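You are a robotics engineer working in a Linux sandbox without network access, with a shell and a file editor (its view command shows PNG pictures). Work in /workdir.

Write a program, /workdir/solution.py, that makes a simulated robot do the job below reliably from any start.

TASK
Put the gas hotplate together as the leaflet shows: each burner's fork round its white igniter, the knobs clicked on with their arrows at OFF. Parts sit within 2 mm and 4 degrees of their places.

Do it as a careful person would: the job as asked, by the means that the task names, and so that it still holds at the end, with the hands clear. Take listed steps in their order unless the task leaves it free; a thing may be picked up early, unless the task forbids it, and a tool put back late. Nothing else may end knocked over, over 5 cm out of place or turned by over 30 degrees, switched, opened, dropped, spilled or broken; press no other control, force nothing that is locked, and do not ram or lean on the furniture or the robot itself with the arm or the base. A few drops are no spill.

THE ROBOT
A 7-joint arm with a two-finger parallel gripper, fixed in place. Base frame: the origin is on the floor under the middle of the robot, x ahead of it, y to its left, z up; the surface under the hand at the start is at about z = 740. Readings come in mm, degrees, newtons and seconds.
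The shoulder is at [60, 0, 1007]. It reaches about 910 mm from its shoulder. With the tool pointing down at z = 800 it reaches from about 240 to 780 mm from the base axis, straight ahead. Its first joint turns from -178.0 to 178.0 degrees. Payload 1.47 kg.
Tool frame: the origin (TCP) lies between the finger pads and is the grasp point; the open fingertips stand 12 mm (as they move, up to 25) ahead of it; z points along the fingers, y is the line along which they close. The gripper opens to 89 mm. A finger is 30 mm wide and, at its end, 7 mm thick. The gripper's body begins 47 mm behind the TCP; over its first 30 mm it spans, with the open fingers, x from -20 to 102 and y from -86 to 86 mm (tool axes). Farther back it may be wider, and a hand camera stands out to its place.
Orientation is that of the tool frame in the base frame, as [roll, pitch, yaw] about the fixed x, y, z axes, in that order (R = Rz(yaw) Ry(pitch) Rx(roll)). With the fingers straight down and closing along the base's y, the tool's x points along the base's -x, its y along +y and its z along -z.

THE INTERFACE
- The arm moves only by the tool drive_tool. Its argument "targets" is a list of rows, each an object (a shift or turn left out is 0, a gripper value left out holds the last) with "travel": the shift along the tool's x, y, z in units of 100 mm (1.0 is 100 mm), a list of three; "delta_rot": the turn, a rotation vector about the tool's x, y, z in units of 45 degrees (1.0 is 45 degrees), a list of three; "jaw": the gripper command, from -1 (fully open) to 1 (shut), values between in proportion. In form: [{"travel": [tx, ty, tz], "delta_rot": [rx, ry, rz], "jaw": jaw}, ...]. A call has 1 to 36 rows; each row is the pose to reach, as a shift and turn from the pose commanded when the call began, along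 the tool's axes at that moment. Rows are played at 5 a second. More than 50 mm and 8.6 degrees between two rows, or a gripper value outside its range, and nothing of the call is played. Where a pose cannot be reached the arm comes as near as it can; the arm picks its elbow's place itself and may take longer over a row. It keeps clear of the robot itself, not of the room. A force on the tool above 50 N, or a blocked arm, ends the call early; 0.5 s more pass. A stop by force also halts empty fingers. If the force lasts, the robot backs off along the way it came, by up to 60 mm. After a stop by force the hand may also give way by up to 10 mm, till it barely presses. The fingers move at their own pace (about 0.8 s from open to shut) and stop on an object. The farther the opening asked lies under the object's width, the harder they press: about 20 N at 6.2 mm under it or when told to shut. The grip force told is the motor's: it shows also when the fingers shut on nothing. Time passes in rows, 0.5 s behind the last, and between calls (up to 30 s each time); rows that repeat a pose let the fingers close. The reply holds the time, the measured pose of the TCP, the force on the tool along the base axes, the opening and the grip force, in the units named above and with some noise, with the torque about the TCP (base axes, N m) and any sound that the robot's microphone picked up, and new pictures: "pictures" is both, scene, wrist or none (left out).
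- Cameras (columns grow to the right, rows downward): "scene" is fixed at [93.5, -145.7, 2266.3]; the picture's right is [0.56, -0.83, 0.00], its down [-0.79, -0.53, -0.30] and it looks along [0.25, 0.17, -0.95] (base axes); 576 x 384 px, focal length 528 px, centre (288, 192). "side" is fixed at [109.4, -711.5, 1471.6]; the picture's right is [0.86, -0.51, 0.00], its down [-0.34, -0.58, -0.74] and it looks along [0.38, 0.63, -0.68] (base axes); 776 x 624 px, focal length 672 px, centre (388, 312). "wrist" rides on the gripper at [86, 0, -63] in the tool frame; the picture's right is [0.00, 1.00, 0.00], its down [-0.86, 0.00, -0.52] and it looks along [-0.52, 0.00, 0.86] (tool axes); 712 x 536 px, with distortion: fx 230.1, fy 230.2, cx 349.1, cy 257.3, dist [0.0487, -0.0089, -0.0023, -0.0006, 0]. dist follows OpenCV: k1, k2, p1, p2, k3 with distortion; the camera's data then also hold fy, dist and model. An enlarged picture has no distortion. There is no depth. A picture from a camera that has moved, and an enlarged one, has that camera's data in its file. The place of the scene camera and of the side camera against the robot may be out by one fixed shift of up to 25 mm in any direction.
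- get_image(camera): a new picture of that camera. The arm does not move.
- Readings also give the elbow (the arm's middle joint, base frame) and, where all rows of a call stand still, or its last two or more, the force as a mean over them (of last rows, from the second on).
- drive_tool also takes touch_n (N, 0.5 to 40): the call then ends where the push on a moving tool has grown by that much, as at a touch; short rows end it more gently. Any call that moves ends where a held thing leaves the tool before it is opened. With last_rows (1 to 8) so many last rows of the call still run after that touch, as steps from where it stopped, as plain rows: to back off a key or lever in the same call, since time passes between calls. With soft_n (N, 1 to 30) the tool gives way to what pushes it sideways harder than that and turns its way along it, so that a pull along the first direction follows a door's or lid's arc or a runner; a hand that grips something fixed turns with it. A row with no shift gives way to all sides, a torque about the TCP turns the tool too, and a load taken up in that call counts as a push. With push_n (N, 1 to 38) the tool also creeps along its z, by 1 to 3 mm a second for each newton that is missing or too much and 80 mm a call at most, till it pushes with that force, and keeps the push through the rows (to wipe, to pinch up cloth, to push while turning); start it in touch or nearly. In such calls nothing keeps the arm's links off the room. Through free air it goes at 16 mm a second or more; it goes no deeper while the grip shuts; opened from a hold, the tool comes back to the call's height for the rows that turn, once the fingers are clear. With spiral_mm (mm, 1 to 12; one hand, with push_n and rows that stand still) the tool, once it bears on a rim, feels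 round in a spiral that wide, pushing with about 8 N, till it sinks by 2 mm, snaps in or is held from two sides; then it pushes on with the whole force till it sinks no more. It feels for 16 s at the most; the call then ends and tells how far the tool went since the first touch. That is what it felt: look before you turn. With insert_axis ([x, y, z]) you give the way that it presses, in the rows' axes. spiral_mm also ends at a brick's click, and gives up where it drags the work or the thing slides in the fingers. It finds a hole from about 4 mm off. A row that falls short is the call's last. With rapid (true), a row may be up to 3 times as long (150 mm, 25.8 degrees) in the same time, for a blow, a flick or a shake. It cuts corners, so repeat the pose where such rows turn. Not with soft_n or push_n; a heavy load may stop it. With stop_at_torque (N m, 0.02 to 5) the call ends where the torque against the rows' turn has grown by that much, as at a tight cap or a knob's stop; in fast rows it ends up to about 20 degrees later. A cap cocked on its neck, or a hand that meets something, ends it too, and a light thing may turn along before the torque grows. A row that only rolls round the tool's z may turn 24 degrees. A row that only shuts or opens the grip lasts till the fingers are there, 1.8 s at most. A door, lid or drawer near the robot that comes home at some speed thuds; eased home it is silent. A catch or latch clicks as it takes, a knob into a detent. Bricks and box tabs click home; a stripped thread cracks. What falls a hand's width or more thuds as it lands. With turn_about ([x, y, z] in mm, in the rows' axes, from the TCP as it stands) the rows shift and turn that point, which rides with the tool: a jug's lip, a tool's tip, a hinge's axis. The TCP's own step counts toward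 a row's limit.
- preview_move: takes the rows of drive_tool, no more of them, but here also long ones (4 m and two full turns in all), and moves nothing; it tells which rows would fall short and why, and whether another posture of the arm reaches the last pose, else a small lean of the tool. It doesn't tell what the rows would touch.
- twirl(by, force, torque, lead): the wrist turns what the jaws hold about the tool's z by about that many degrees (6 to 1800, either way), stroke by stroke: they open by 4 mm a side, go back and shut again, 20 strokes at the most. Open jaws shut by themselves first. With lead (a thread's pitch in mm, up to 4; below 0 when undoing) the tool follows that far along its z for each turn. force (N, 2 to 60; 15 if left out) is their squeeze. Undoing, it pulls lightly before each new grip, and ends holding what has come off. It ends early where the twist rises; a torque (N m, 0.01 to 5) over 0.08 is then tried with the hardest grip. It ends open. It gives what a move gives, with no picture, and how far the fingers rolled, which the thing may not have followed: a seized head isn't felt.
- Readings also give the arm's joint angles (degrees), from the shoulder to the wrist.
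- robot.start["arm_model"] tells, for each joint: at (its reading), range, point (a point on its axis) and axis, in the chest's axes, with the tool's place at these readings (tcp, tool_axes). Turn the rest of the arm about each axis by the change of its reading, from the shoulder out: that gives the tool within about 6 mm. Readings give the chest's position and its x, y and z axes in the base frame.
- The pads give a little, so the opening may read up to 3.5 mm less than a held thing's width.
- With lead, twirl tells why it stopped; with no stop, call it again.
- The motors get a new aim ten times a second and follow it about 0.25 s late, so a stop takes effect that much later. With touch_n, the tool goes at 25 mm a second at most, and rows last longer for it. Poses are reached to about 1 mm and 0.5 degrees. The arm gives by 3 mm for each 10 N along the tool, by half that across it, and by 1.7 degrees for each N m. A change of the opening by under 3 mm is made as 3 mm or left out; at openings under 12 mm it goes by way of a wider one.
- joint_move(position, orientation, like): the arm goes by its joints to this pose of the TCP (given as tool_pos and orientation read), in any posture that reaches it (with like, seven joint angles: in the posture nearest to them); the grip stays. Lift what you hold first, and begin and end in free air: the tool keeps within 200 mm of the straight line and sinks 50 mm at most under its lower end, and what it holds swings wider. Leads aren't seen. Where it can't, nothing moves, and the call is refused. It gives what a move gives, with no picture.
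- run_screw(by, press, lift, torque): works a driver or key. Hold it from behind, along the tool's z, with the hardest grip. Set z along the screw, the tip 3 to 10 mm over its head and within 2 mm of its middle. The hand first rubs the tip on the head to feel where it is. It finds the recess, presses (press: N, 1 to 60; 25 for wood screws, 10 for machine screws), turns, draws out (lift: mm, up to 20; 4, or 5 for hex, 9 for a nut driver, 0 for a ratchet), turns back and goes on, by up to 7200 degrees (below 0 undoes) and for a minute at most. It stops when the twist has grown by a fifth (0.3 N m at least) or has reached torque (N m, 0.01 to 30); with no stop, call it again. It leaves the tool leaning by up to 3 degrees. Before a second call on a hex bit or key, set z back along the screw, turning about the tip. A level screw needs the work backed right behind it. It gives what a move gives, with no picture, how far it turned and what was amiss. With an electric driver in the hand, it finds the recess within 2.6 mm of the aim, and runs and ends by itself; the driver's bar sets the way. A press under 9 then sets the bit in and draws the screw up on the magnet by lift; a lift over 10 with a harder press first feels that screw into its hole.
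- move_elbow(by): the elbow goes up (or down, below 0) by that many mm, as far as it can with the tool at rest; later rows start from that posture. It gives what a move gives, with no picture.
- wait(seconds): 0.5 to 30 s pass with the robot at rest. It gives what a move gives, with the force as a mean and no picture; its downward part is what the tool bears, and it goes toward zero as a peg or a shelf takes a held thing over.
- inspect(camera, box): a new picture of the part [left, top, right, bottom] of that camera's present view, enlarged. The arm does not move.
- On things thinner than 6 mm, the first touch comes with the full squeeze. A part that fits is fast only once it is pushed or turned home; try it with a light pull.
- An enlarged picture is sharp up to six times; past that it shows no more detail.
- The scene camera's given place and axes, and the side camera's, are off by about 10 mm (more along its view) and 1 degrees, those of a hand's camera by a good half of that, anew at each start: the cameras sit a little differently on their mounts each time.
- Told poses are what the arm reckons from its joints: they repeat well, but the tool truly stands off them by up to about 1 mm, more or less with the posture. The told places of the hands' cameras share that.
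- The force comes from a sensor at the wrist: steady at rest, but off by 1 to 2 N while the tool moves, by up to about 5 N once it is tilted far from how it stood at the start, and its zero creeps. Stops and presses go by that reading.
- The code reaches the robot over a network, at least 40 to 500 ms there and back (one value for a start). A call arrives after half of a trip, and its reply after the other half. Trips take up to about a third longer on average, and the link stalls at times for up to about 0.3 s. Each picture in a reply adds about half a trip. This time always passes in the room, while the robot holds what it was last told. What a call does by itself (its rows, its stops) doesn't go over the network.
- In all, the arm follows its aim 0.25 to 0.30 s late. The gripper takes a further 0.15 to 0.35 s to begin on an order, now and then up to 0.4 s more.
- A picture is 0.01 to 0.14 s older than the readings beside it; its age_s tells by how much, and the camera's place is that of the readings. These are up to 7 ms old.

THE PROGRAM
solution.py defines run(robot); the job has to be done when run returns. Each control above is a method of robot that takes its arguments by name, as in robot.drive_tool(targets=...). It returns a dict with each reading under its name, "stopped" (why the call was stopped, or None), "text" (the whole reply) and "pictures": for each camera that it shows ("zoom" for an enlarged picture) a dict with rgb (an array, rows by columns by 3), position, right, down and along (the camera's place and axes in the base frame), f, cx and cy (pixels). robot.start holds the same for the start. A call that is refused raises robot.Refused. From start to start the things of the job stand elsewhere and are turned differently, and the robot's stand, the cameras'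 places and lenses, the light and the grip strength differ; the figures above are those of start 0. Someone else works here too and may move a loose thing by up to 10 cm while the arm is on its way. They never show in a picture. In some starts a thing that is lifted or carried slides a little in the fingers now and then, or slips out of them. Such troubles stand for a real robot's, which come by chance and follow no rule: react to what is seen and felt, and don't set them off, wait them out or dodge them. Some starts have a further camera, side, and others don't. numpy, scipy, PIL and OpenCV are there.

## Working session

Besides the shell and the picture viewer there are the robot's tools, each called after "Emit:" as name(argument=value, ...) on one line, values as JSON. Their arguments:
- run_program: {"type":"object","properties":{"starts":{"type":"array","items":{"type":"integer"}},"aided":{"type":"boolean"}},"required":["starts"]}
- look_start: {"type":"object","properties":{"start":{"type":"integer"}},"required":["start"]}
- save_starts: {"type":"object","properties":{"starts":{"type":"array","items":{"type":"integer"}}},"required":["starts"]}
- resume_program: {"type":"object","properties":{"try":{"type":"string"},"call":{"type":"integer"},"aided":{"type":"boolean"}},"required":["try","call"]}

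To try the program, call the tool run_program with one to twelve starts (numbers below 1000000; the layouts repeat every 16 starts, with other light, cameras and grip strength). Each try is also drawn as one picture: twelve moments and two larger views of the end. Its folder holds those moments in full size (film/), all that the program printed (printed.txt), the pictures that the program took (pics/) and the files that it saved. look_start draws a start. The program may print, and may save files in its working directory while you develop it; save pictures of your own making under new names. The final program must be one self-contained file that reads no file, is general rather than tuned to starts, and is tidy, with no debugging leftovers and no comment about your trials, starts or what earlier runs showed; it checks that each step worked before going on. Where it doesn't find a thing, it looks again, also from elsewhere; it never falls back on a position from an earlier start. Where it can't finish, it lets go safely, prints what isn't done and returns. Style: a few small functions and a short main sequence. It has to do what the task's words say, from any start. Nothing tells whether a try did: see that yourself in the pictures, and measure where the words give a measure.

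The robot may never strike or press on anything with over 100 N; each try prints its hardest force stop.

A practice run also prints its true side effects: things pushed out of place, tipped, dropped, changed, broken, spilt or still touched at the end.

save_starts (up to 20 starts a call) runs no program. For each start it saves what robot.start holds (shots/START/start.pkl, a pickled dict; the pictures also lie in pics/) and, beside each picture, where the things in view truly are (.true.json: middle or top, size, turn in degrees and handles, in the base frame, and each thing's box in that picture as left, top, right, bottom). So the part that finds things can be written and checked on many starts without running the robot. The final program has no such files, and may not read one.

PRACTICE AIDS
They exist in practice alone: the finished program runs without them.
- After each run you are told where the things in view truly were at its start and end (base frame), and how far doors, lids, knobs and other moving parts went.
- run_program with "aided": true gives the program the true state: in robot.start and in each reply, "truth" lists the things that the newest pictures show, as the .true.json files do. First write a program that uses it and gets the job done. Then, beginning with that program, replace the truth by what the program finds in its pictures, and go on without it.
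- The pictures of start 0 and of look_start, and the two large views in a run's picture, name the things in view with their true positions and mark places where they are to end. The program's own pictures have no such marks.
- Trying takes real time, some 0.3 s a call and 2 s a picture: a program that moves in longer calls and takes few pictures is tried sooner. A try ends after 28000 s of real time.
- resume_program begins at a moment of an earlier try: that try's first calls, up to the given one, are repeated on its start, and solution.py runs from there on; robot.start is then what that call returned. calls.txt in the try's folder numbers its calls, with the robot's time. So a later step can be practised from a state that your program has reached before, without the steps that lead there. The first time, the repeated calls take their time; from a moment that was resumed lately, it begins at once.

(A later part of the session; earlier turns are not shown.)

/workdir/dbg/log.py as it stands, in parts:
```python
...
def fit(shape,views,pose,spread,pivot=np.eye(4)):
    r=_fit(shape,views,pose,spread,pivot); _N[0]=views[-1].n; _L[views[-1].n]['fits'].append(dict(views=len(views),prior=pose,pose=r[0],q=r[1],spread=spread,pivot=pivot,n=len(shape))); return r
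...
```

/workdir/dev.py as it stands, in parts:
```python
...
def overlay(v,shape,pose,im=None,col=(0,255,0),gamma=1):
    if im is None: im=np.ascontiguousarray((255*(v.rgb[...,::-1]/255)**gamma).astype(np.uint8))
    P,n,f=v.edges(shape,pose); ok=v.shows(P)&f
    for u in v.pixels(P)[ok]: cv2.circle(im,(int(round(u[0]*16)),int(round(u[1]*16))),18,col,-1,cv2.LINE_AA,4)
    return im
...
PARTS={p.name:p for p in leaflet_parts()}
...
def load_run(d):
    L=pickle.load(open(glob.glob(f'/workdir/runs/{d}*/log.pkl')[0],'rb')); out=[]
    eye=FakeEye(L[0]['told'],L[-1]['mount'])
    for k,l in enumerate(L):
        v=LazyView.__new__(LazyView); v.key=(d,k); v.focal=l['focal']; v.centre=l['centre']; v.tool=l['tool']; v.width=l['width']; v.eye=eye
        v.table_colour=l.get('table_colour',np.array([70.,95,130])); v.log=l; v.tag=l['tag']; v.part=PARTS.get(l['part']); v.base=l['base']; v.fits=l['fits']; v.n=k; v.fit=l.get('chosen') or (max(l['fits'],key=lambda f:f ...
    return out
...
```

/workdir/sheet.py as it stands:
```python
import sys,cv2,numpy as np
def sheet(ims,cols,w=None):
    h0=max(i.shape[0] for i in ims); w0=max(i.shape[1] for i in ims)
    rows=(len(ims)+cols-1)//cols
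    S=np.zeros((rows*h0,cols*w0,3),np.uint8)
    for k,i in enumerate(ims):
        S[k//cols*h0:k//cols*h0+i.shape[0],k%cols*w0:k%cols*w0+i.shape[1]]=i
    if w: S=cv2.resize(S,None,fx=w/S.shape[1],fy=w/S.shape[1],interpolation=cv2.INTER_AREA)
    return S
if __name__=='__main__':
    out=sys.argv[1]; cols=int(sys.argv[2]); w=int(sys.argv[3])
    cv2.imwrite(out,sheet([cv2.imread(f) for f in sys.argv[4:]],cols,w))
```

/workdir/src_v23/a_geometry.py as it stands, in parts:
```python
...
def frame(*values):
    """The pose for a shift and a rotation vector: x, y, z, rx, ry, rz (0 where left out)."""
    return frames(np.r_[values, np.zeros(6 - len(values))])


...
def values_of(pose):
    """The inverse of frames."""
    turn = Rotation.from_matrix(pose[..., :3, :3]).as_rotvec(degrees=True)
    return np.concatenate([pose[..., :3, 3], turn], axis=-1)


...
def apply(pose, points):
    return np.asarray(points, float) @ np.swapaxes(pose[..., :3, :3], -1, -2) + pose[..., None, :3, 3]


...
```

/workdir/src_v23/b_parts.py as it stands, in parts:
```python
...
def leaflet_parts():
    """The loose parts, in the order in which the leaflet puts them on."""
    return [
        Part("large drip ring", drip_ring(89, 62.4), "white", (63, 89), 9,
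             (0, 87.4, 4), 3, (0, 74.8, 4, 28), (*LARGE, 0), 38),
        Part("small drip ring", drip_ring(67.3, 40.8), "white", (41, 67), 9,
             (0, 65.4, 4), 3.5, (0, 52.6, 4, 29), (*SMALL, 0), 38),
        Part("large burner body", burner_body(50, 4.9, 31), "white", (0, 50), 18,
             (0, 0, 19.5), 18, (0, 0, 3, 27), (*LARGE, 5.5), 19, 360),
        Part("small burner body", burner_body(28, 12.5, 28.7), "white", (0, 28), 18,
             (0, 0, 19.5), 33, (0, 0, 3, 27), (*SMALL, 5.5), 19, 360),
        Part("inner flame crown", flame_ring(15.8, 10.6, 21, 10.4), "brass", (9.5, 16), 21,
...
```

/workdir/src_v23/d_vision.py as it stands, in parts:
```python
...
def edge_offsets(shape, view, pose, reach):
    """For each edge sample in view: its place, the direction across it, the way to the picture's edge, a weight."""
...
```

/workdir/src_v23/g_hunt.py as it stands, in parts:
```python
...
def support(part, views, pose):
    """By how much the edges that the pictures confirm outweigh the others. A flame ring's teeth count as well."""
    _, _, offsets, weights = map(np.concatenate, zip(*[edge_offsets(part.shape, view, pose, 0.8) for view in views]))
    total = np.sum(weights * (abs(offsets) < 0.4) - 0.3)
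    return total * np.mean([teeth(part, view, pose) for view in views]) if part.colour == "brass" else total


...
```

View /workdir/runs/032_start226/film.png

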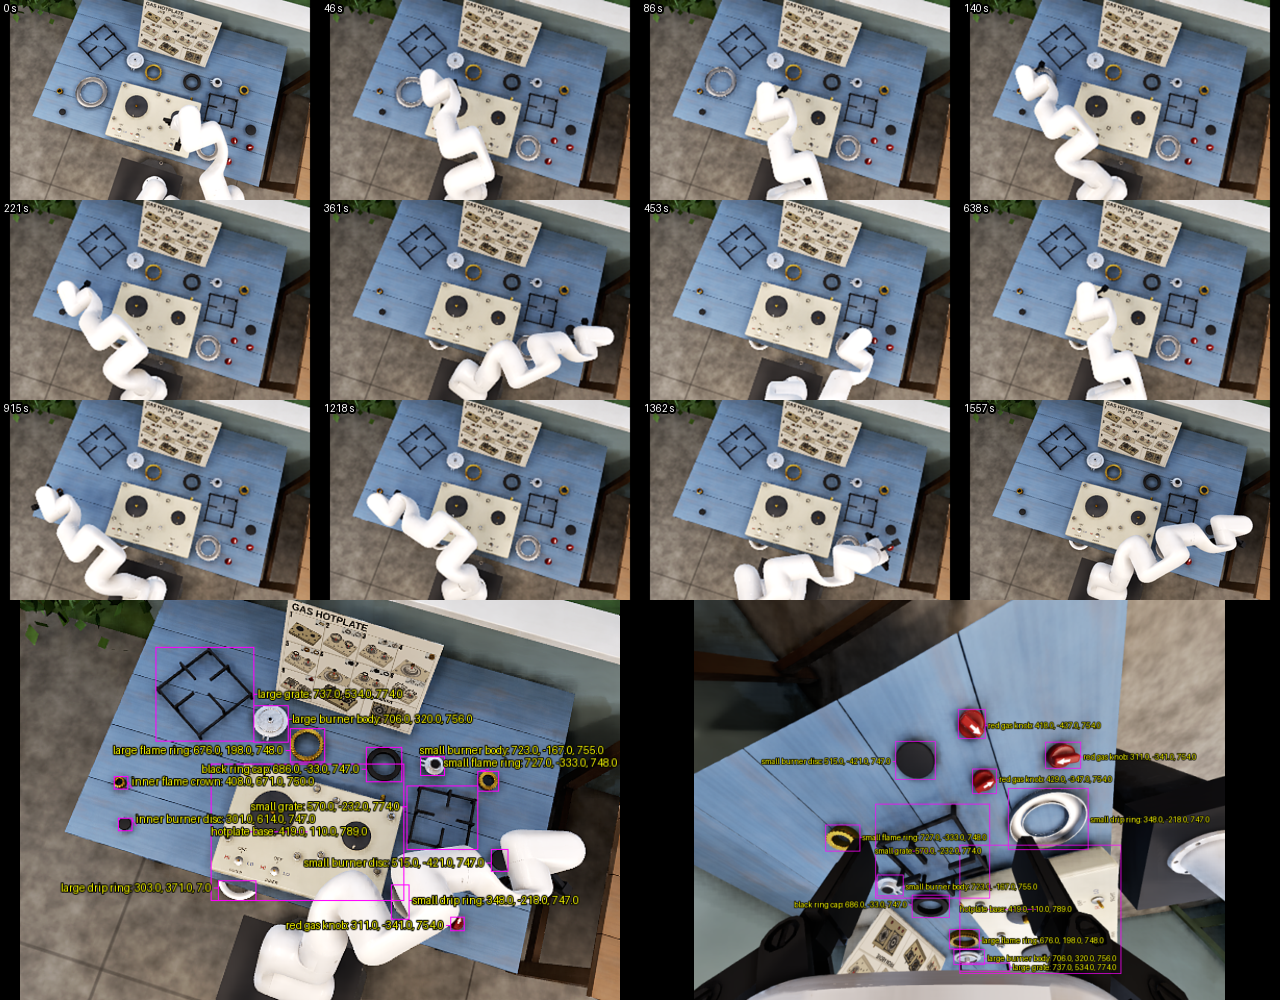

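```bash
cd /workdir; sed -n 46,70p runs/032_start226/log.txt | sed -E 's/ +/ /g' | cut -c1-230; export OMP_NUM_THREADS=1; cat > t51.py <<'E'
from dev import *
V=load_run('032_start226'); views=[V[k] for k in (31,32,33)]; p=PARTS['large drip ring']
up=frame(497,581,740); waist=frame(0,0,7); flip=waist@frame(0,0,0,0,180)@inv(waist)
ims=[]
for g in (up,up@flip):
    P,q=fit(p.shape,views,g,np.array((2.5,2.5,2.5,6,6,0)),p.middle); print(values_of(P),q,support(p,views,P))
    for v in views:
        ims.append(overlay(v,p.shape,P))
        pts,ac,off,w=edge_offsets(p.shape,v,P,.8); loc=apply(inv(P),pts); key=np.c_[norm(loc[:,:2],axis=1),loc[:,2]].round(1)
        print([(tuple(k.tolist()),int((key==k).all(1).sum()),round(float((w*(abs(off)<.4))[(key==k).all(1)].mean()),2)) for k in np.unique(key,axis=0)])
cv2.imwrite('v/a.png',sheet(ims,3,2100))
E
python t51.py
```

```text
 fit measure_load #35 q0.64 s4 d[ 0.1 -0.4 -0.1 -0.1 0.4 0. ] ERR [ 0.2 -2.1 0.7] tilt 179/1 [497.2 579. 798.7]
 ASIDE [328.6 423.7 821.2] tool 79 roll -84 part lean 70 drop -2
 . travel 21 None ok [329.7, 423.2, 921.0] e [ 1.1 -0.5 -0.2] F [0.7, 0.3, -2.3] w 27.0 G 27.8 J [108 35 -28 107 -56 85 137] t 181.4
 elbow [17.9, 203.0, 1220.9] [49.2, 200.9, 1226.1] [ 97. 33. -14. 107. -62. 91. 139.] None [ 0.8 -0.2 0.1]
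 . put_down 17 {'touch_n': 12} None ok [329.1, 423.9, 837.1] e [ 0.2 0.4 -0.1] F [0.8, 0.5, -2.4] w 27.0 G 28.0 J [ 95 43 -13 104 -60 87 146] t 186.8
 . put_down 7 {'touch_n': 4} None NO [329.1, 423.8, 821.9] e [0.2 0.2 2.8] F [0.8, 0.5, -2.3] w 27.0 G 27.1 J [ 95 46 -12 103 -60 86 147] @ 7 TOUCH t 189.1
 . let_go 3 47.0 ok [329.1, 423.7, 821.9] e [ 0. -0.1 0. ] F [0.6, 0.5, -1.4] w 47.1 G 0.1 J [ 95 46 -12 103 -60 86 147] t 191.0
 . let_go 9 None ok [258.5, 458.2, 836.8] e [-0.3 -0.8 0.2] F [0.7, 0.5, -1.4] w 47.1 G 0.0 J [100 48 -9 94 -55 95 145] t 193.5
 . travel 14 None ok [227.5, 385.6, 1067.3] e [0.6 0.2 0.3] F [0.8, 0.6, -2.4] w 47.1 G 0.4 J [105 12 -7 110 -60 111 131] t 197.0
 untwist [ 67. -12. 0. 113. -0. 79. 0.] None
 . travel 18 89 ok [402.5, 219.8, 969.3] e [-0.4 0.3 -1.2] F [0.0, 0.2, 0.2] w 88.9 G 0.0 J [ 41 -12 -8 129 -2 63 61] t 205.7
 . travel 17 89 ok [407.8, -15.3, 969.1] e [-0.7 0.1 -1.6] F [-0.1, 0.2, 0.2] w 88.9 G 0.1 J [ 40 -30 -38 139 -19 67 -43] t 211.8
 hotplate [442.9 220.4 800.5 -0. -0. -88.6] [('0.64', array([0.4, 0.3, 0.1])), ('0.64', array([0.4, 0.3, 0.1]))]
 . travel 26 89 ok [359.7, 484.6, 870.2] e [-0. 0.5 0.2] F [0.0, 0.0, 0.0] w 88.9 G 0.1 J [ 62 25 -5 101 3 55 66] t 220.8
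 . travel 18 89 ok [370.0, 459.3, 869.7] e [-0.4 -0.2 -0.3] F [0.0, 0.0, 0.1] w 88.9 G 0.1 J [ 55 22 1 105 0 53 0] t 225.4
 . travel 18 89 ok [397.3, 458.8, 869.7] e [ 0. 0. -0.3] F [0.1, -0.1, 0.1] w 88.9 G 0.1 J [ 45 25 10 101 -5 55 -64] t 230.0
 cand #51 [267.6 502. 791.7] r 0.06 ERR [-30.7 131. 779.5] tilt 138/180
 . travel 25 89 ok [359.8, 484.4, 980.3] e [ 0.1 0.3 -0.2] F [-0.1, 0.0, 0.1] w 88.9 G 0.1 J [62 19 -5 91 2 70 66] t 245.4
 . travel 14 89 ok [370.7, 459.1, 980.4] e [ 0.3 -0.4 -0.1] F [0.0, 0.1, 0.2] w 88.9 G 0.1 J [53 16 3 95 -1 69 0] t 249.2
 . travel 14 89 ok [397.6, 459.4, 980.9] e [0.3 0.6 0.4] F [0.0, -0.1, 0.1] w 88.9 G 0.0 J [ 48 19 8 90 -3 71 -65] t 253.0
 . travel 23 89 ok [297.0, 498.9, 875.2] e [-0.7 -0.1 -0.5] F [-0.1, 0.1, 0.2] w 88.9 G 0.1 J [ 68 21 -4 105 2 54 66] t 262.1
 . travel 18 89 ok [310.8, 475.4, 876.1] e [-0.2 -0.2 0.4] F [-0.1, 0.1, 0.2] w 88.9 G 0.1 J [ 58 18 4 109 -1 53 1] t 266.7
 . travel 18 89 ok [338.1, 477.8, 875.7] e [ 0.3 -0. 0. ] F [0.1, -0.2, 0.3] w 88.9 G 0.1 J [ 52 21 9 105 -4 54 -65] t 271.3
 cand #57 [265.5 512.7 807.3] r 0.10 ERR [-32. 141.7 796. ] tilt 128/180
 . travel 25 89 ok [288.3, 418.9, 898.1] e [ 0.1 0.1 -0.2] F [0.2, 0.1, 0.1] w 88.9 G 0.0 J [ 59 6 2 122 0 52 68] t 286.7
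[497.28 579.78 738.72   0.79  -0.87  -0.  ] 0.4415338 189.00427
[((62.4, 7.5), 34, 0.76), ((63.6, 0.0), 67, 0.38), ((64.4, 6.5), 101, 0.53), ((87.0, 14.0), 101, 0.6), ((89.0, 14.0), 101, 0.51)]
[((63.6, 0.0), 101, 0.44), ((64.4, 6.5), 101, 0.54), ((87.0, 14.0), 101, 0.47), ((89.0, 14.0), 101, 0.37)]
[((62.4, 7.5), 31, 0.06), ((63.6, 0.0), 70, 0.31), ((64.4, 6.5), 101, 0.35), ((87.0, 14.0), 101, 0.54), ((89.0, 14.0), 101, 0.36)]
[496.37 580.06 755.62  -0.   179.46  -1.37] 0.72981644 267.39148
[((62.4, 7.5), 101, 0.69), ((89.0, 0.0), 101, 0.57)]
[((62.4, 7.5), 101, 0.95), ((89.0, 0.0), 101, 0.73)]
[((62.4, 7.5), 101, 0.85), ((89.0, 0.0), 101, 0.67)]
```

View /workdir/v/a.png

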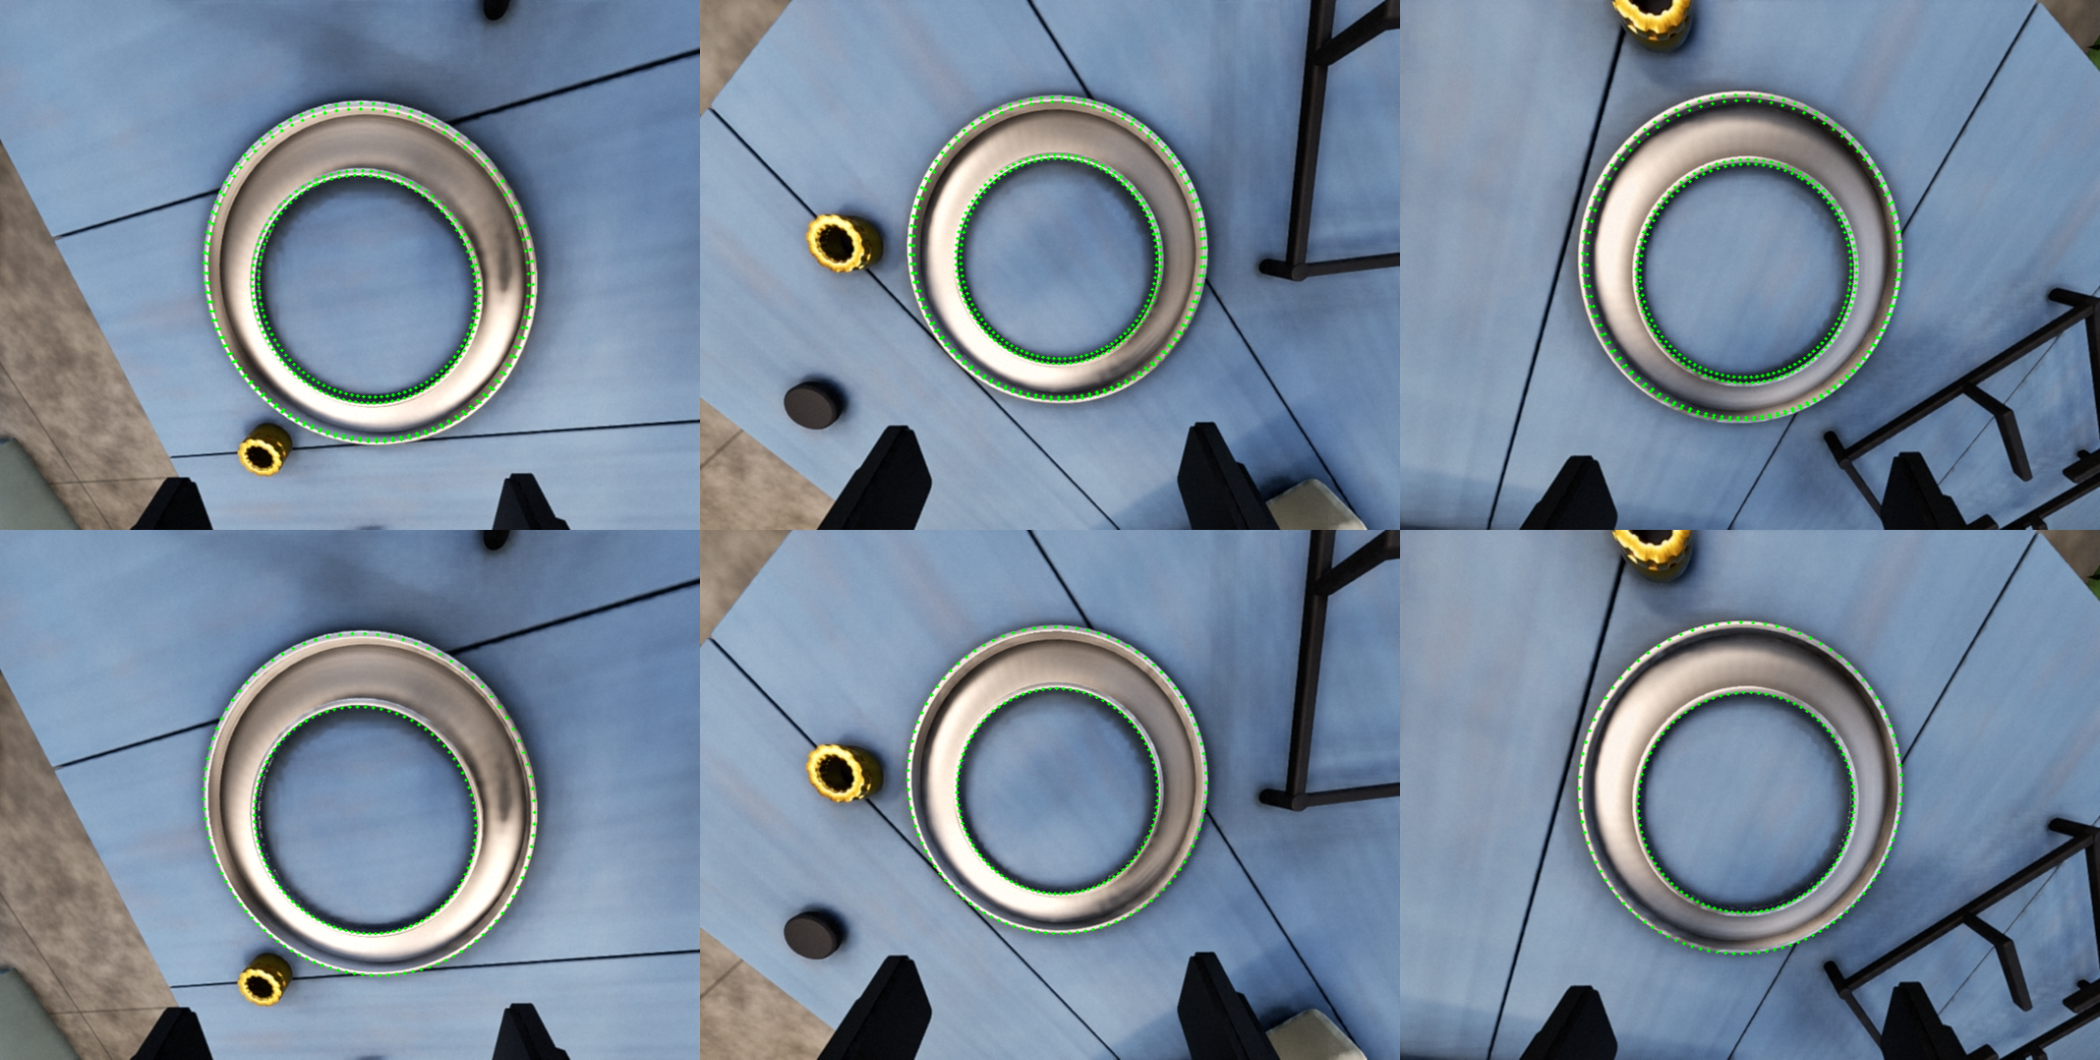

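```bash
cd /workdir && ls && wc -l src/*.py && ls runs | tail -20
```

```text
__pycache__
build.sh
cal1.pkl
cal1b.pkl
cases.pkl
cases2.pkl
dbg
dev.py
devlib.py
geo.py
gr.sh
lg.sh
m.py
mk2.py
mkcases.py
mkflip.py
pics
rec.sh
refine.py
rows149.pkl
rows191.pkl
rows234.pkl
runs
sheet.py
shots
show.py
solution.py
src
src_v15
src_v17
src_v18
src_v19
src_v20
src_v21
src_v22
src_v23
start0
t1.py
t10.py
t11.py
t12.py
t13.py
t14.py
t15.py
t16.py
t17.py
t18.py
t19.py
t2.py
t20.py
t21.py
t22.py
t23.py
t24.py
t25.py
t26.out
t26.pkl
t26.py
t26all.pkl
t27.py
t28.py
t29.py
t3.py
t30.err
t30.out
t30.py
t31.py
t32.py
t33.py
t34.py
t35.py
t36.py
t37.py
t38.py
t39.py
t4.py
t40.py
t41.py
t42.py
t43.py
t44.py
t45.py
t46.py
t47.py
t48.py
t49.pkl
t49.py
t5.py
t50.pkl
t50.py
t51.py
t6.py
t7.py
t8.py
t9.py
v
   74 src/a_geometry.py
  193 src/b_parts.py
  153 src/c_arm.py
  210 src/d_vision.py
   99 src/e_survey.py
   96 src/f_job.py
  162 src/g_find.py
  186 src/g_hunt.py
  255 src/h_handle.py
  113 src/i_main.py
 1541 total
030_start241
030_start242
031_start210
031_start213
031_start215
031_start216
031_start223
031_start226
031_start229
031_start230
031_start232
031_start235
031_start238
031_start239
032_start213
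032_start216
032_start226
032_start238
032_start239
032_start240
```

```bash
cd /workdir && cat src/a_geometry.py src/b_parts.py src/c_arm.py
```

```text
"""Puts the gas hotplate together, in the order of its leaflet.

The hand camera is calibrated on the hotplate. Each part is then found by its colour, measured by
fitting its known edges, picked up, measured again in the fingers, lowered on to its seat by touch
and checked. Lengths are in mm, angles in degrees; poses are 4 x 4 matrices.
"""
from contextlib import suppress
from dataclasses import dataclass
from functools import cached_property

import cv2
import numpy as np
from numpy.linalg import inv, norm
from scipy.spatial.transform import Rotation

UP = np.array([0.0, 0.0, 1.0])


class Trouble(Exception):
    """A step did not work out."""


# ---------------------------------------------------------------- poses

def frame(*values):
    """The pose for a shift and a rotation vector: x, y, z, rx, ry, rz (0 where left out)."""
    return frames(np.r_[values, np.zeros(6 - len(values))])


def frames(values):
    """The same as frame, for an array of such rows."""
    poses = np.zeros(values.shape[:-1] + (4, 4))
    poses[..., :3, :3] = Rotation.from_rotvec(values[..., 3:], degrees=True).as_matrix()
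    poses[..., :3, 3] = values[..., :3]
    poses[..., 3, 3] = 1
    return poses


def values_of(pose):
    """The inverse of frames."""
    turn = Rotation.from_matrix(pose[..., :3, :3]).as_rotvec(degrees=True)
    return np.concatenate([pose[..., :3, 3], turn], axis=-1)


def spin(angle):
    return frame(0, 0, 0, 0, 0, angle)


def raised(pose, by):
    return frame(0, 0, by) @ pose


def apply(pose, points):
    return np.asarray(points, float) @ np.swapaxes(pose[..., :3, :3], -1, -2) + pose[..., None, :3, 3]


def wrap(angle, period=360):
    return (angle + period / 2) % period - period / 2


def heading(pose):
    """The turn about the vertical, read from the pose's y axis."""
    return np.degrees(np.arctan2(-pose[..., 0, 1], pose[..., 1, 1]))


def lean(pose):
    """The angle by which the pose's z axis is tipped from upright."""
    return np.degrees(np.arccos(np.clip(pose[..., 2, 2], -1, 1)))


def unit(vectors):
    return vectors / norm(vectors, axis=-1, keepdims=True)


# ---------------------------------------------------------------- the hotplate and its parts
# A shape is a list of edge samples. Each holds four corners of the solid's cross-section (the one
# that stands out most, as seen from the camera, makes the edge), the edge's direction, its shade
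# (1 where the solid is brighter than what lies beside it, -1 where darker, 0 if unknown) and the
# side from which it is seen.

TOP, BOTH, BOTTOM = 1, 0, -1


def samples(points, along, section, side, shade):
    out = np.cross(along, UP)
    corners = [points + way * out + z * UP for way, z in (section * 4)[:4]]
    return np.stack(corners + [along, np.tile((shade, side, 0), (len(along), 1))], axis=1)


def circle(section, side=BOTH, shade=0, hole=False, at=(0, 0)):
    """The outline of a turned solid, or of a hole in one; section lists (radius, height)."""
    count = int(np.clip(section[0][0] * 3.1, 31, 101))
    angle = np.arange(count) * 2 * np.pi / count
    way = -1 if hole else 1
    along = way * np.c_[-np.sin(angle), np.cos(angle), 0 * angle]
    return samples(np.r_[at, 0.0], along, [(way * r, z) for r, z in section], side, shade)


def line(start, end, section, side, shade, step):
    """A straight edge with the solid on its left; section lists (way to the right, height)."""
    start, end = np.r_[start, 0.0], np.r_[end, 0.0]
    count = max(2, int(norm(end - start) / step))
    points = start + np.outer((np.arange(count) + 0.5) / count, end - start)
    return samples(points, np.tile(unit(end - start), (count, 1)), section, side, shade)


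def bar(start, end, half, low, high, shade, step):
    """Both long edges of a level bar."""
    return np.vstack([line(a, b, [(half, low), (half, high)], BOTH, shade, step) for a, b in ((start, end), (end, start))])


def drip_ring(outer, inner):
    return np.vstack([circle([(outer, 0), (outer, 14)]), circle([(outer - 2, 14)], TOP, 1, hole=True),
                      circle([(inner + 1.2, 0), (inner, 7.5)], hole=True), circle([(inner + 2, 6.5)], TOP)])


def burner_body(flange, dot, top):
    prongs = [bar((x, -flange - 1), (x, -flange - 11.5), 2.5, 14, 17.8, 1, 1) for x in (-6.4, 6.4)]
    tips = [line((x - 2, -flange - 12.1), (x + 2, -flange - 12.1), [(0, 14), (0, 17.8)], BOTH, 1, 1) for x in (-6.4, 6.4)]
    upper = [circle([(dot, top)], TOP, -1), circle([(flange, 17.8)], TOP)]
    lower = [circle([(flange - 2, 14)], BOTTOM), circle([(14, 1), (14, 13)], BOTTOM), circle([(9.4, 0)], BOTTOM, hole=True)]
    return np.vstack([circle([(flange - 2, 14), (flange, 16), (flange, 17.8)])] + upper + lower + prongs + tips)


def flame_ring(outer, inner, top, bore):
    return np.vstack([circle([(outer, 0), (outer, top)]), circle([(bore, 0), (inner, top)], hole=True),
                      circle([(outer, top)], TOP), circle([(inner, top)], TOP, hole=True),
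                      circle([(outer, 0)], BOTTOM), circle([(bore, 0)], BOTTOM, hole=True)])


def cap(outer, boss, inner=None):
    edges = [circle([(outer, 6), (outer, 12), (outer - 2, 14)], BOTH, -1), circle([(outer - 2, 14)], TOP, 1),
             circle([(boss, 0)], BOTTOM), circle([(boss + 1, 0), (boss + 1, 6)], BOTTOM)]
    if inner:
        edges.append(circle([(inner, 0), (inner, 14)], hole=True))
    return np.vstack(edges)


def grate(half):
    edges = []
    for x, y in ((1, 0), (0, 1), (-1, 0), (0, -1)):
        out, side = np.array([x, y]), np.array([-y, x])
        edges.append(bar(half * out - (half - 6) * side, half * out + (half - 6) * side, 3.3, 25.3, 31.5, -1, 7))
        edges.append(bar(32 * out, (half - 5) * out, 3.4, 58.3, 66, -1, 5))
        edges.append(circle([(4, 0), (4, 12)], BOTTOM, -1, at=half * (out + side))[::4])
    return np.vstack(edges)


def knob():
    arrow = [(0, 14.3), (-4.5, 5.5), (-1.9, 5.5), (-1.9, -2.8), (1.9, -2.8), (1.9, 5.5), (4.5, 5.5)]
    edges = [line(a, b, [(0, 27.1)], TOP, 1, 1) for a, b in zip(arrow, arrow[1:] + arrow[:1])]
    edges += [bar((0, -15), (0, 15), 5.7, 15, 25.8, 0, 3), bar((-4, 0), (4, 0), 16.4, 15, 25.8, 0, 2)]
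    return np.vstack(edges + [circle([(17.9, 0), (17.9, 12), (15.9, 14)]), circle([(3.5, 0)], BOTTOM, 1, hole=True)])


@dataclass(eq=False)
class Part:
    """A part, in its own frame: the origin is the middle of its underside."""
    name: str
    shape: np.ndarray
    colour: str
    radii: tuple        # inner and outer radius of the face that shows this colour
    face: float         # that face's height
    hold: tuple         # where the fingertips go, as for frame; they close along y
    width: float        # the opening when it is held there
    waist: tuple        # a place (x, y, z) that can be gripped whichever way up it lies, and the opening there
    seat: tuple         # its place on the hotplate
    entry: float        # it may meet the hotplate from this far over its seat
    period: int = 0     # the least turn that leaves it the same; 0 for a round part
    gap: float = 0      # on its seat, the fingers can hold it only so much higher
    release: float = 7  # the fingers open by this much to let it go
    pose: np.ndarray = None
    lost: bool = False
    clicked: bool = False
    done: bool = False
    steps: int = 0      # how often it has been looked for or handled

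    def depth(self, points):
        """How far points (x, y) lie inside the face that shows the part's colour."""
        inner, outer = self.radii
        radius = norm(points, np.inf if self.period == 90 else 2, axis=-1)
        return np.minimum(outer - radius, radius - inner if inner else outer)

    @cached_property
    def face_points(self):
        grid = np.mgrid[-99.5:100:3, -99.5:100:3].reshape(2, -1).T
        return np.insert(grid[self.depth(grid) > 1], 2, self.face, axis=1)

    @cached_property
    def middle(self):
        return frame(0, 0, self.points[:, 2].max() / 2)

    @cached_property
    def points(self):
        """Points all over the part."""
        return np.unique(np.vstack([self.shape[:, :4].reshape(-1, 3), self.face_points]).round(), axis=0)


# The hotplate's frame: the origin is on its top, under the large burner; y points away from the knobs.
DECK = 60
OUTLINE = [(-120, -194), (340, -194), (340, 116), (-120, 116)]
LARGE, SMALL = (0, 0), (235, 0)
PLATES = [(LARGE, 62), (SMALL, 40)]
IGNITERS = [(0, -57), (235, -35)]
STEMS = [(-50, -151), (50, -151), (235, -151)]
SOCKETS = [(x + i * half, j * half) for x, half in ((0, 97), (235, 78)) for i in (-1, 1) for j in (-1, 1)]
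PLATE_EDGES = np.vstack([circle([(r - 0.2, 0), (r - 0.2, 3.8), (r - 1.4, 5)], shade=-1, at=at) for at, r in PLATES])
FITTING_EDGES = np.vstack([circle([(11, 0), (11, 6)], at=at) for at in SOCKETS]
                          + [circle([(8, 6)], at=at) for at in SOCKETS]
                          + [circle([(12, 0), (12, 3)], at=at) for at in STEMS])


def leaflet_parts():
    """The loose parts, in the order in which the leaflet puts them on."""
    return [
        Part("large drip ring", drip_ring(89, 62.4), "white", (63, 89), 9,
             (0, 87.4, 4), 3, (0, 74.8, 4, 28), (*LARGE, 0), 38),
        Part("small drip ring", drip_ring(67.3, 40.8), "white", (41, 67), 9,
             (0, 65.4, 4), 3.5, (0, 52.6, 4, 29), (*SMALL, 0), 38),
        Part("large burner body", burner_body(50, 4.9, 31), "white", (0, 50), 18,
             (0, 0, 19.5), 18, (0, 0, 3, 27), (*LARGE, 5.5), 19, 360),
        Part("small burner body", burner_body(28, 12.5, 28.7), "white", (0, 28), 18,
             (0, 0, 19.5), 33, (0, 0, 3, 27), (*SMALL, 5.5), 19, 360),
        Part("inner flame crown", flame_ring(15.8, 10.6, 21, 10.4), "brass", (9.5, 16), 21,
             (0, 0, 6), 31, (0, 0, 10, 31), (*LARGE, 25.5), 12),
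        Part("large flame ring", flame_ring(48.6, 37.3, 17, 39.5), "brass", (36.3, 48), 17,
             (0, 41.3, 3), 14, (0, 41.3, 7, 15), (*LARGE, 25.5), 22, gap=5),
        Part("small flame ring", flame_ring(26.9, 18.2, 17, 18), "brass", (17, 26.5), 17,
             (0, 0, 4), 53, (0, 0, 8, 53), (*SMALL, 25.5), 12),
        Part("inner burner disc", cap(18, 7.8), "black", (0, 18), 12,
             (0, 0, 4), 36, (0, 0, 8, 36), (*LARGE, 40.5), 7),
        Part("black ring cap", cap(50.8, 37, 35), "black", (35, 50), 12,
             (0, 41.2, 7.7), 19, (0, 41.2, 8, 20), (*LARGE, 36.5), 19, release=3.5),
        Part("small burner disc", cap(29, 15.2), "black", (0, 29), 12,
             (0, 0, 4), 58, (0, 0, 8, 58), (*SMALL, 36.5), 7),
        Part("large grate", grate(97), "black", (94, 100), 29,
             (44, 0, 54, 0, -12), 7, (42, 0, 59, 7), (*LARGE, 0), 16, 90),
        Part("small grate", grate(78), "black", (75, 81), 29,
             (44, 0, 54), 7, (42, 0, 59, 7), (*SMALL, 0), 16, 90),
    ] + [Part("red gas knob", knob(), "red", (0, 18), 14,
              (0, 0, 14.5), 12, (0, 0, 7, 36), (*at, 3), 14, 360) for at in STEMS]


TILTS = np.array([0, 12, 20, 26, 32, 38, 44])


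def grips(part, lifted=True):
    """The tool's poses on a part's hold: by turn about the part, by side of the camera, by tilt (camera up).

    A grate that is only to slide is taken farther out, which is easier to reach."""
    hold = (part.radii[0] - 16, 0, 54) if part.period == 90 and not lifted else part.hold
    turns = [90] if part.colour == "red" else range(0, 360, 90 if part.period == 90 else 10)
    deeper = np.minimum(TILTS / 4, hold[2] - 3) * (hold[1] > 0)
    tilted = [frame(-max(15 - tilt / 2, 5), 0, depth, 0, tilt) @ frame(15, 0, -tip_depth(part.width))
              for tilt, depth in zip(TILTS, deeper)]
    return np.array([[spin(turn) @ frame(*hold) @ spin(side) @ frame(0, 0, 0, 180) @ tilted for side in (180, 0)]
                     for turn in turns])


def waist_grips(part, aside, bite):
    """The tool's poses on a part's waist, from every side; the fingertips go so far aside of it and beyond it."""
    *place, width = part.waist
    pitched = np.array([frame(0, 0, 0, 0, pitch) for pitch in range(0, 360, 10)]) @ frame(aside, 0, bite - tip_depth(width))
    return np.vstack([spin(turn) @ frame(*place, 0, 0, side) @ pitched
                      for turn in range(0, 360, 90 if part.period == 90 else 15) for side in (180, 0)])


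# ---------------------------------------------------------------- the arm

SHOULDER = np.array([60.0, 0.0, 1007.0])
WIDEST = 89


def tip_depth(width):
    """How far the fingertips stand ahead of the TCP: they swing on links of 55 mm."""
    return np.sqrt(55 ** 2 - (width / 2 - 8.9) ** 2) - 29.5


def hand_boxes(width):
    """The fingers and the gripper's body as boxes (least corner, greatest corner) in the tool frame."""
    gap, tip = width / 2, tip_depth(width)
    finger = np.array([[(-15, gap, tip - 39), (15, gap + 7, tip)],
                       [(-8, gap, tip - 39), (8, gap + 13, tip - 11)],
                       [(-17, gap, tip - 55), (17, gap + 28, tip - 36)],
                       [(-17, gap, -95), (17, min(gap + 65, 86), tip - 55)]])
    return np.vstack([finger, np.sort(finger * (1, -1, 1), axis=1), [[(-20, -50, -170), (20, 50, -47)]]])


def hand_points(width):
    """Points all over the hand, with its camera and the wrist."""
    mounts = [[(68, -20, -95), (108, 20, -42)], [(-60, -17, -130), (-20, 17, -75)], [(-48, -48, -290), (48, 48, -130)]]
    grids = [np.meshgrid(*map(np.linspace, low, high, np.minimum((high - low) // 10 + 2, 5).astype(int)))
             for low, high in np.vstack([hand_boxes(width), mounts])]
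    return np.vstack([np.reshape(grid, (3, -1)).T for grid in grids])


def bearing(pose):
    """The direction from the shoulder to a pose."""
    return np.degrees(np.arctan2(pose[..., 1, 3], pose[..., 0, 3] - SHOULDER[0]))


def wrist_roll(tool):
    """0 where the camera is on the hand's far side. The last joint cannot pass 180."""
    return wrap(heading(tool) + 180 - bearing(tool))


def hand_pose(point, roll=0, tilt=0):
    """The tool pointing down at a point, at this wrist roll, then tilted with its camera up."""
    at = frame(*point)
    return at @ spin(bearing(at) + roll) @ frame(0, 0, 0, 180) @ frame(0, 0, 0, 0, tilt)


def between(start, goal, step):
    """Poses from the start to a goal that is turned little against it."""
    change = values_of(inv(start) @ goal)
    count = int(max(norm(change[:3]) / step, norm(change[3:]) / 7.5)) + 1
    return list(start @ frames(np.outer(np.arange(1, count + 1) / count, change)))


def wrist_of(tool):
    """Where the middle of the wrist is, counted from the shoulder."""
    along = tool[..., :3, 2]
    flange = tool[..., :3, 3] - 247 * along - SHOULDER
    return flange - 76 * unit(flange - along * np.sum(flange * along, axis=-1, keepdims=True))


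def strain(tool):
    """What tool poses cost the arm: near full stretch, at the end of the roll, or with a straight wrist."""
    wrist, roll = wrist_of(tool), abs(wrist_roll(tool))
    reach = norm(wrist, axis=-1)
    droop = np.arccos(np.clip((reach ** 2 + 352 ** 2 - 298 ** 2) / (2 * 352 * reach), -1, 1))[..., None]
    forearm = unit(wrist) * np.cos(droop) - unit(UP - unit(wrist) * unit(wrist)[..., 2:]) * np.sin(droop)
    bend = np.degrees(np.arccos(np.clip(np.sum(forearm * tool[..., :3, 2], axis=-1), -1, 1)))
    excess = np.maximum([reach - 600, reach - 635, 200 - reach, roll - 125, 30 - bend, 135 - lean(tool) - 0.42 * roll], 0)
    return 0.5 * excess[0] + 20 * excess[1] + excess[2] + 0.05 * excess[3] ** 2 + 2 * excess[4] + 5 * excess[5]


class Arm:
    """Drives the tool through poses given in the base frame."""

    def __init__(self, robot):
        self.robot, self.heard = robot, ""
        self.note(robot.start)
        self.aim = self.pose

    def command(self, control, **arguments):
        try:
            self.note(control(**arguments))
        except self.robot.Refused as refusal:
            raise Trouble(f"the robot refused a move: {refusal}") from refusal

    def note(self, reply):
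        self.reply = reply
        self.heard += reply.get("heard", "")
        self.width = reply["width"]
        self.pose = frame(*reply["tool_pos"])
        self.pose[:3, :3] = Rotation.from_euler("xyz", reply["orientation"], degrees=True).as_matrix()

    def play(self, poses, opening=None, **options):
        """One call, one row a pose. Tells whether it ran to its end."""
        steps = values_of(inv(self.aim) @ np.array(poses))
        rows = [{"travel": (step[:3] / 100).tolist(), "delta_rot": (step[3:] / 45).tolist()} for step in steps]
        if opening is not None:
            rows = [dict(row, jaw=float(np.clip(1 - 2 * opening / WIDEST, -1, 1))) for row in rows]
        self.command(self.robot.drive_tool, targets=rows, **options)
        complete = not self.reply["stopped"] and not any(key.startswith("out of reach") for key in self.reply)
        self.aim = poses[-1] @ frames(values_of(inv(poses[-1]) @ self.pose) / 4) if complete else self.pose
        return complete

    def path(self, goal, step):
        """Poses on the straight line to the goal, turning the way that the last joint allows."""
        start, joint = self.aim, self.reply["joint angles"][6]
        roll = wrap(wrist_roll(start) + joint) - joint
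        turn = wrist_roll(goal) - roll + wrap(bearing(goal) - bearing(start))
        if abs(wrap(turn)) < 15:
            turn = wrap(turn)
        rest = values_of(inv(start) @ spin(-turn) @ goal)[3:]
        shift = goal[:3, 3] - start[:3, 3]
        count = int(max(norm(shift) / step, (abs(turn) + norm(rest)) / 7.5)) + 1
        poses = []
        for share in np.arange(1, count + 1) / count:
            poses.append(spin(share * turn) @ start @ frame(0, 0, 0, *share * rest))
            poses[-1][:3, 3] = start[:3, 3] + share * shift
        return poses

    def follow(self, poses, opening=None, **options):
        return all(self.play(poses[k:k + 36], opening, **options) for k in range(0, len(poses), 36))

    def go(self, goal, opening=None, step=40, **options):
        return self.follow(between(self.aim, goal, step), opening, **options)

    def insist(self, complete):
        if not complete:
            raise Trouble(f"the arm did not get to its goal: {self.reply['stopped'] or 'out of reach'}")

    def touches(self, goal, **options):
        """Feels its way towards a goal. Tells whether it met something first."""
        complete = self.go(goal, **options)
        self.insist(complete or "asked" in (self.reply["stopped"] or ""))
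        return not complete

    def is_twisted(self):
        """Whether the arm has drifted from its plain posture: elbow up, wrist bent down."""
        _, _, upper_arm, _, forearm, wrist, _ = self.reply["joint angles"]
        return max(abs(upper_arm), abs(forearm)) > 50 or wrist < 10

    def untwist(self, goal):
        orientation = Rotation.from_matrix(goal[:3, :3]).as_euler("xyz", degrees=True)
        self.command(self.robot.joint_move, position=goal[:3, 3].tolist(), orientation=orientation.tolist(),
                     like=[float(bearing(goal)), -20, 0, 115, 0, 85, 0])
        self.aim = self.pose

    def raise_elbow(self):
        with suppress(Trouble):
            self.command(self.robot.move_elbow, by=150)

    def set_fingers(self, opening):
        self.play([self.aim] * 3, opening)
```

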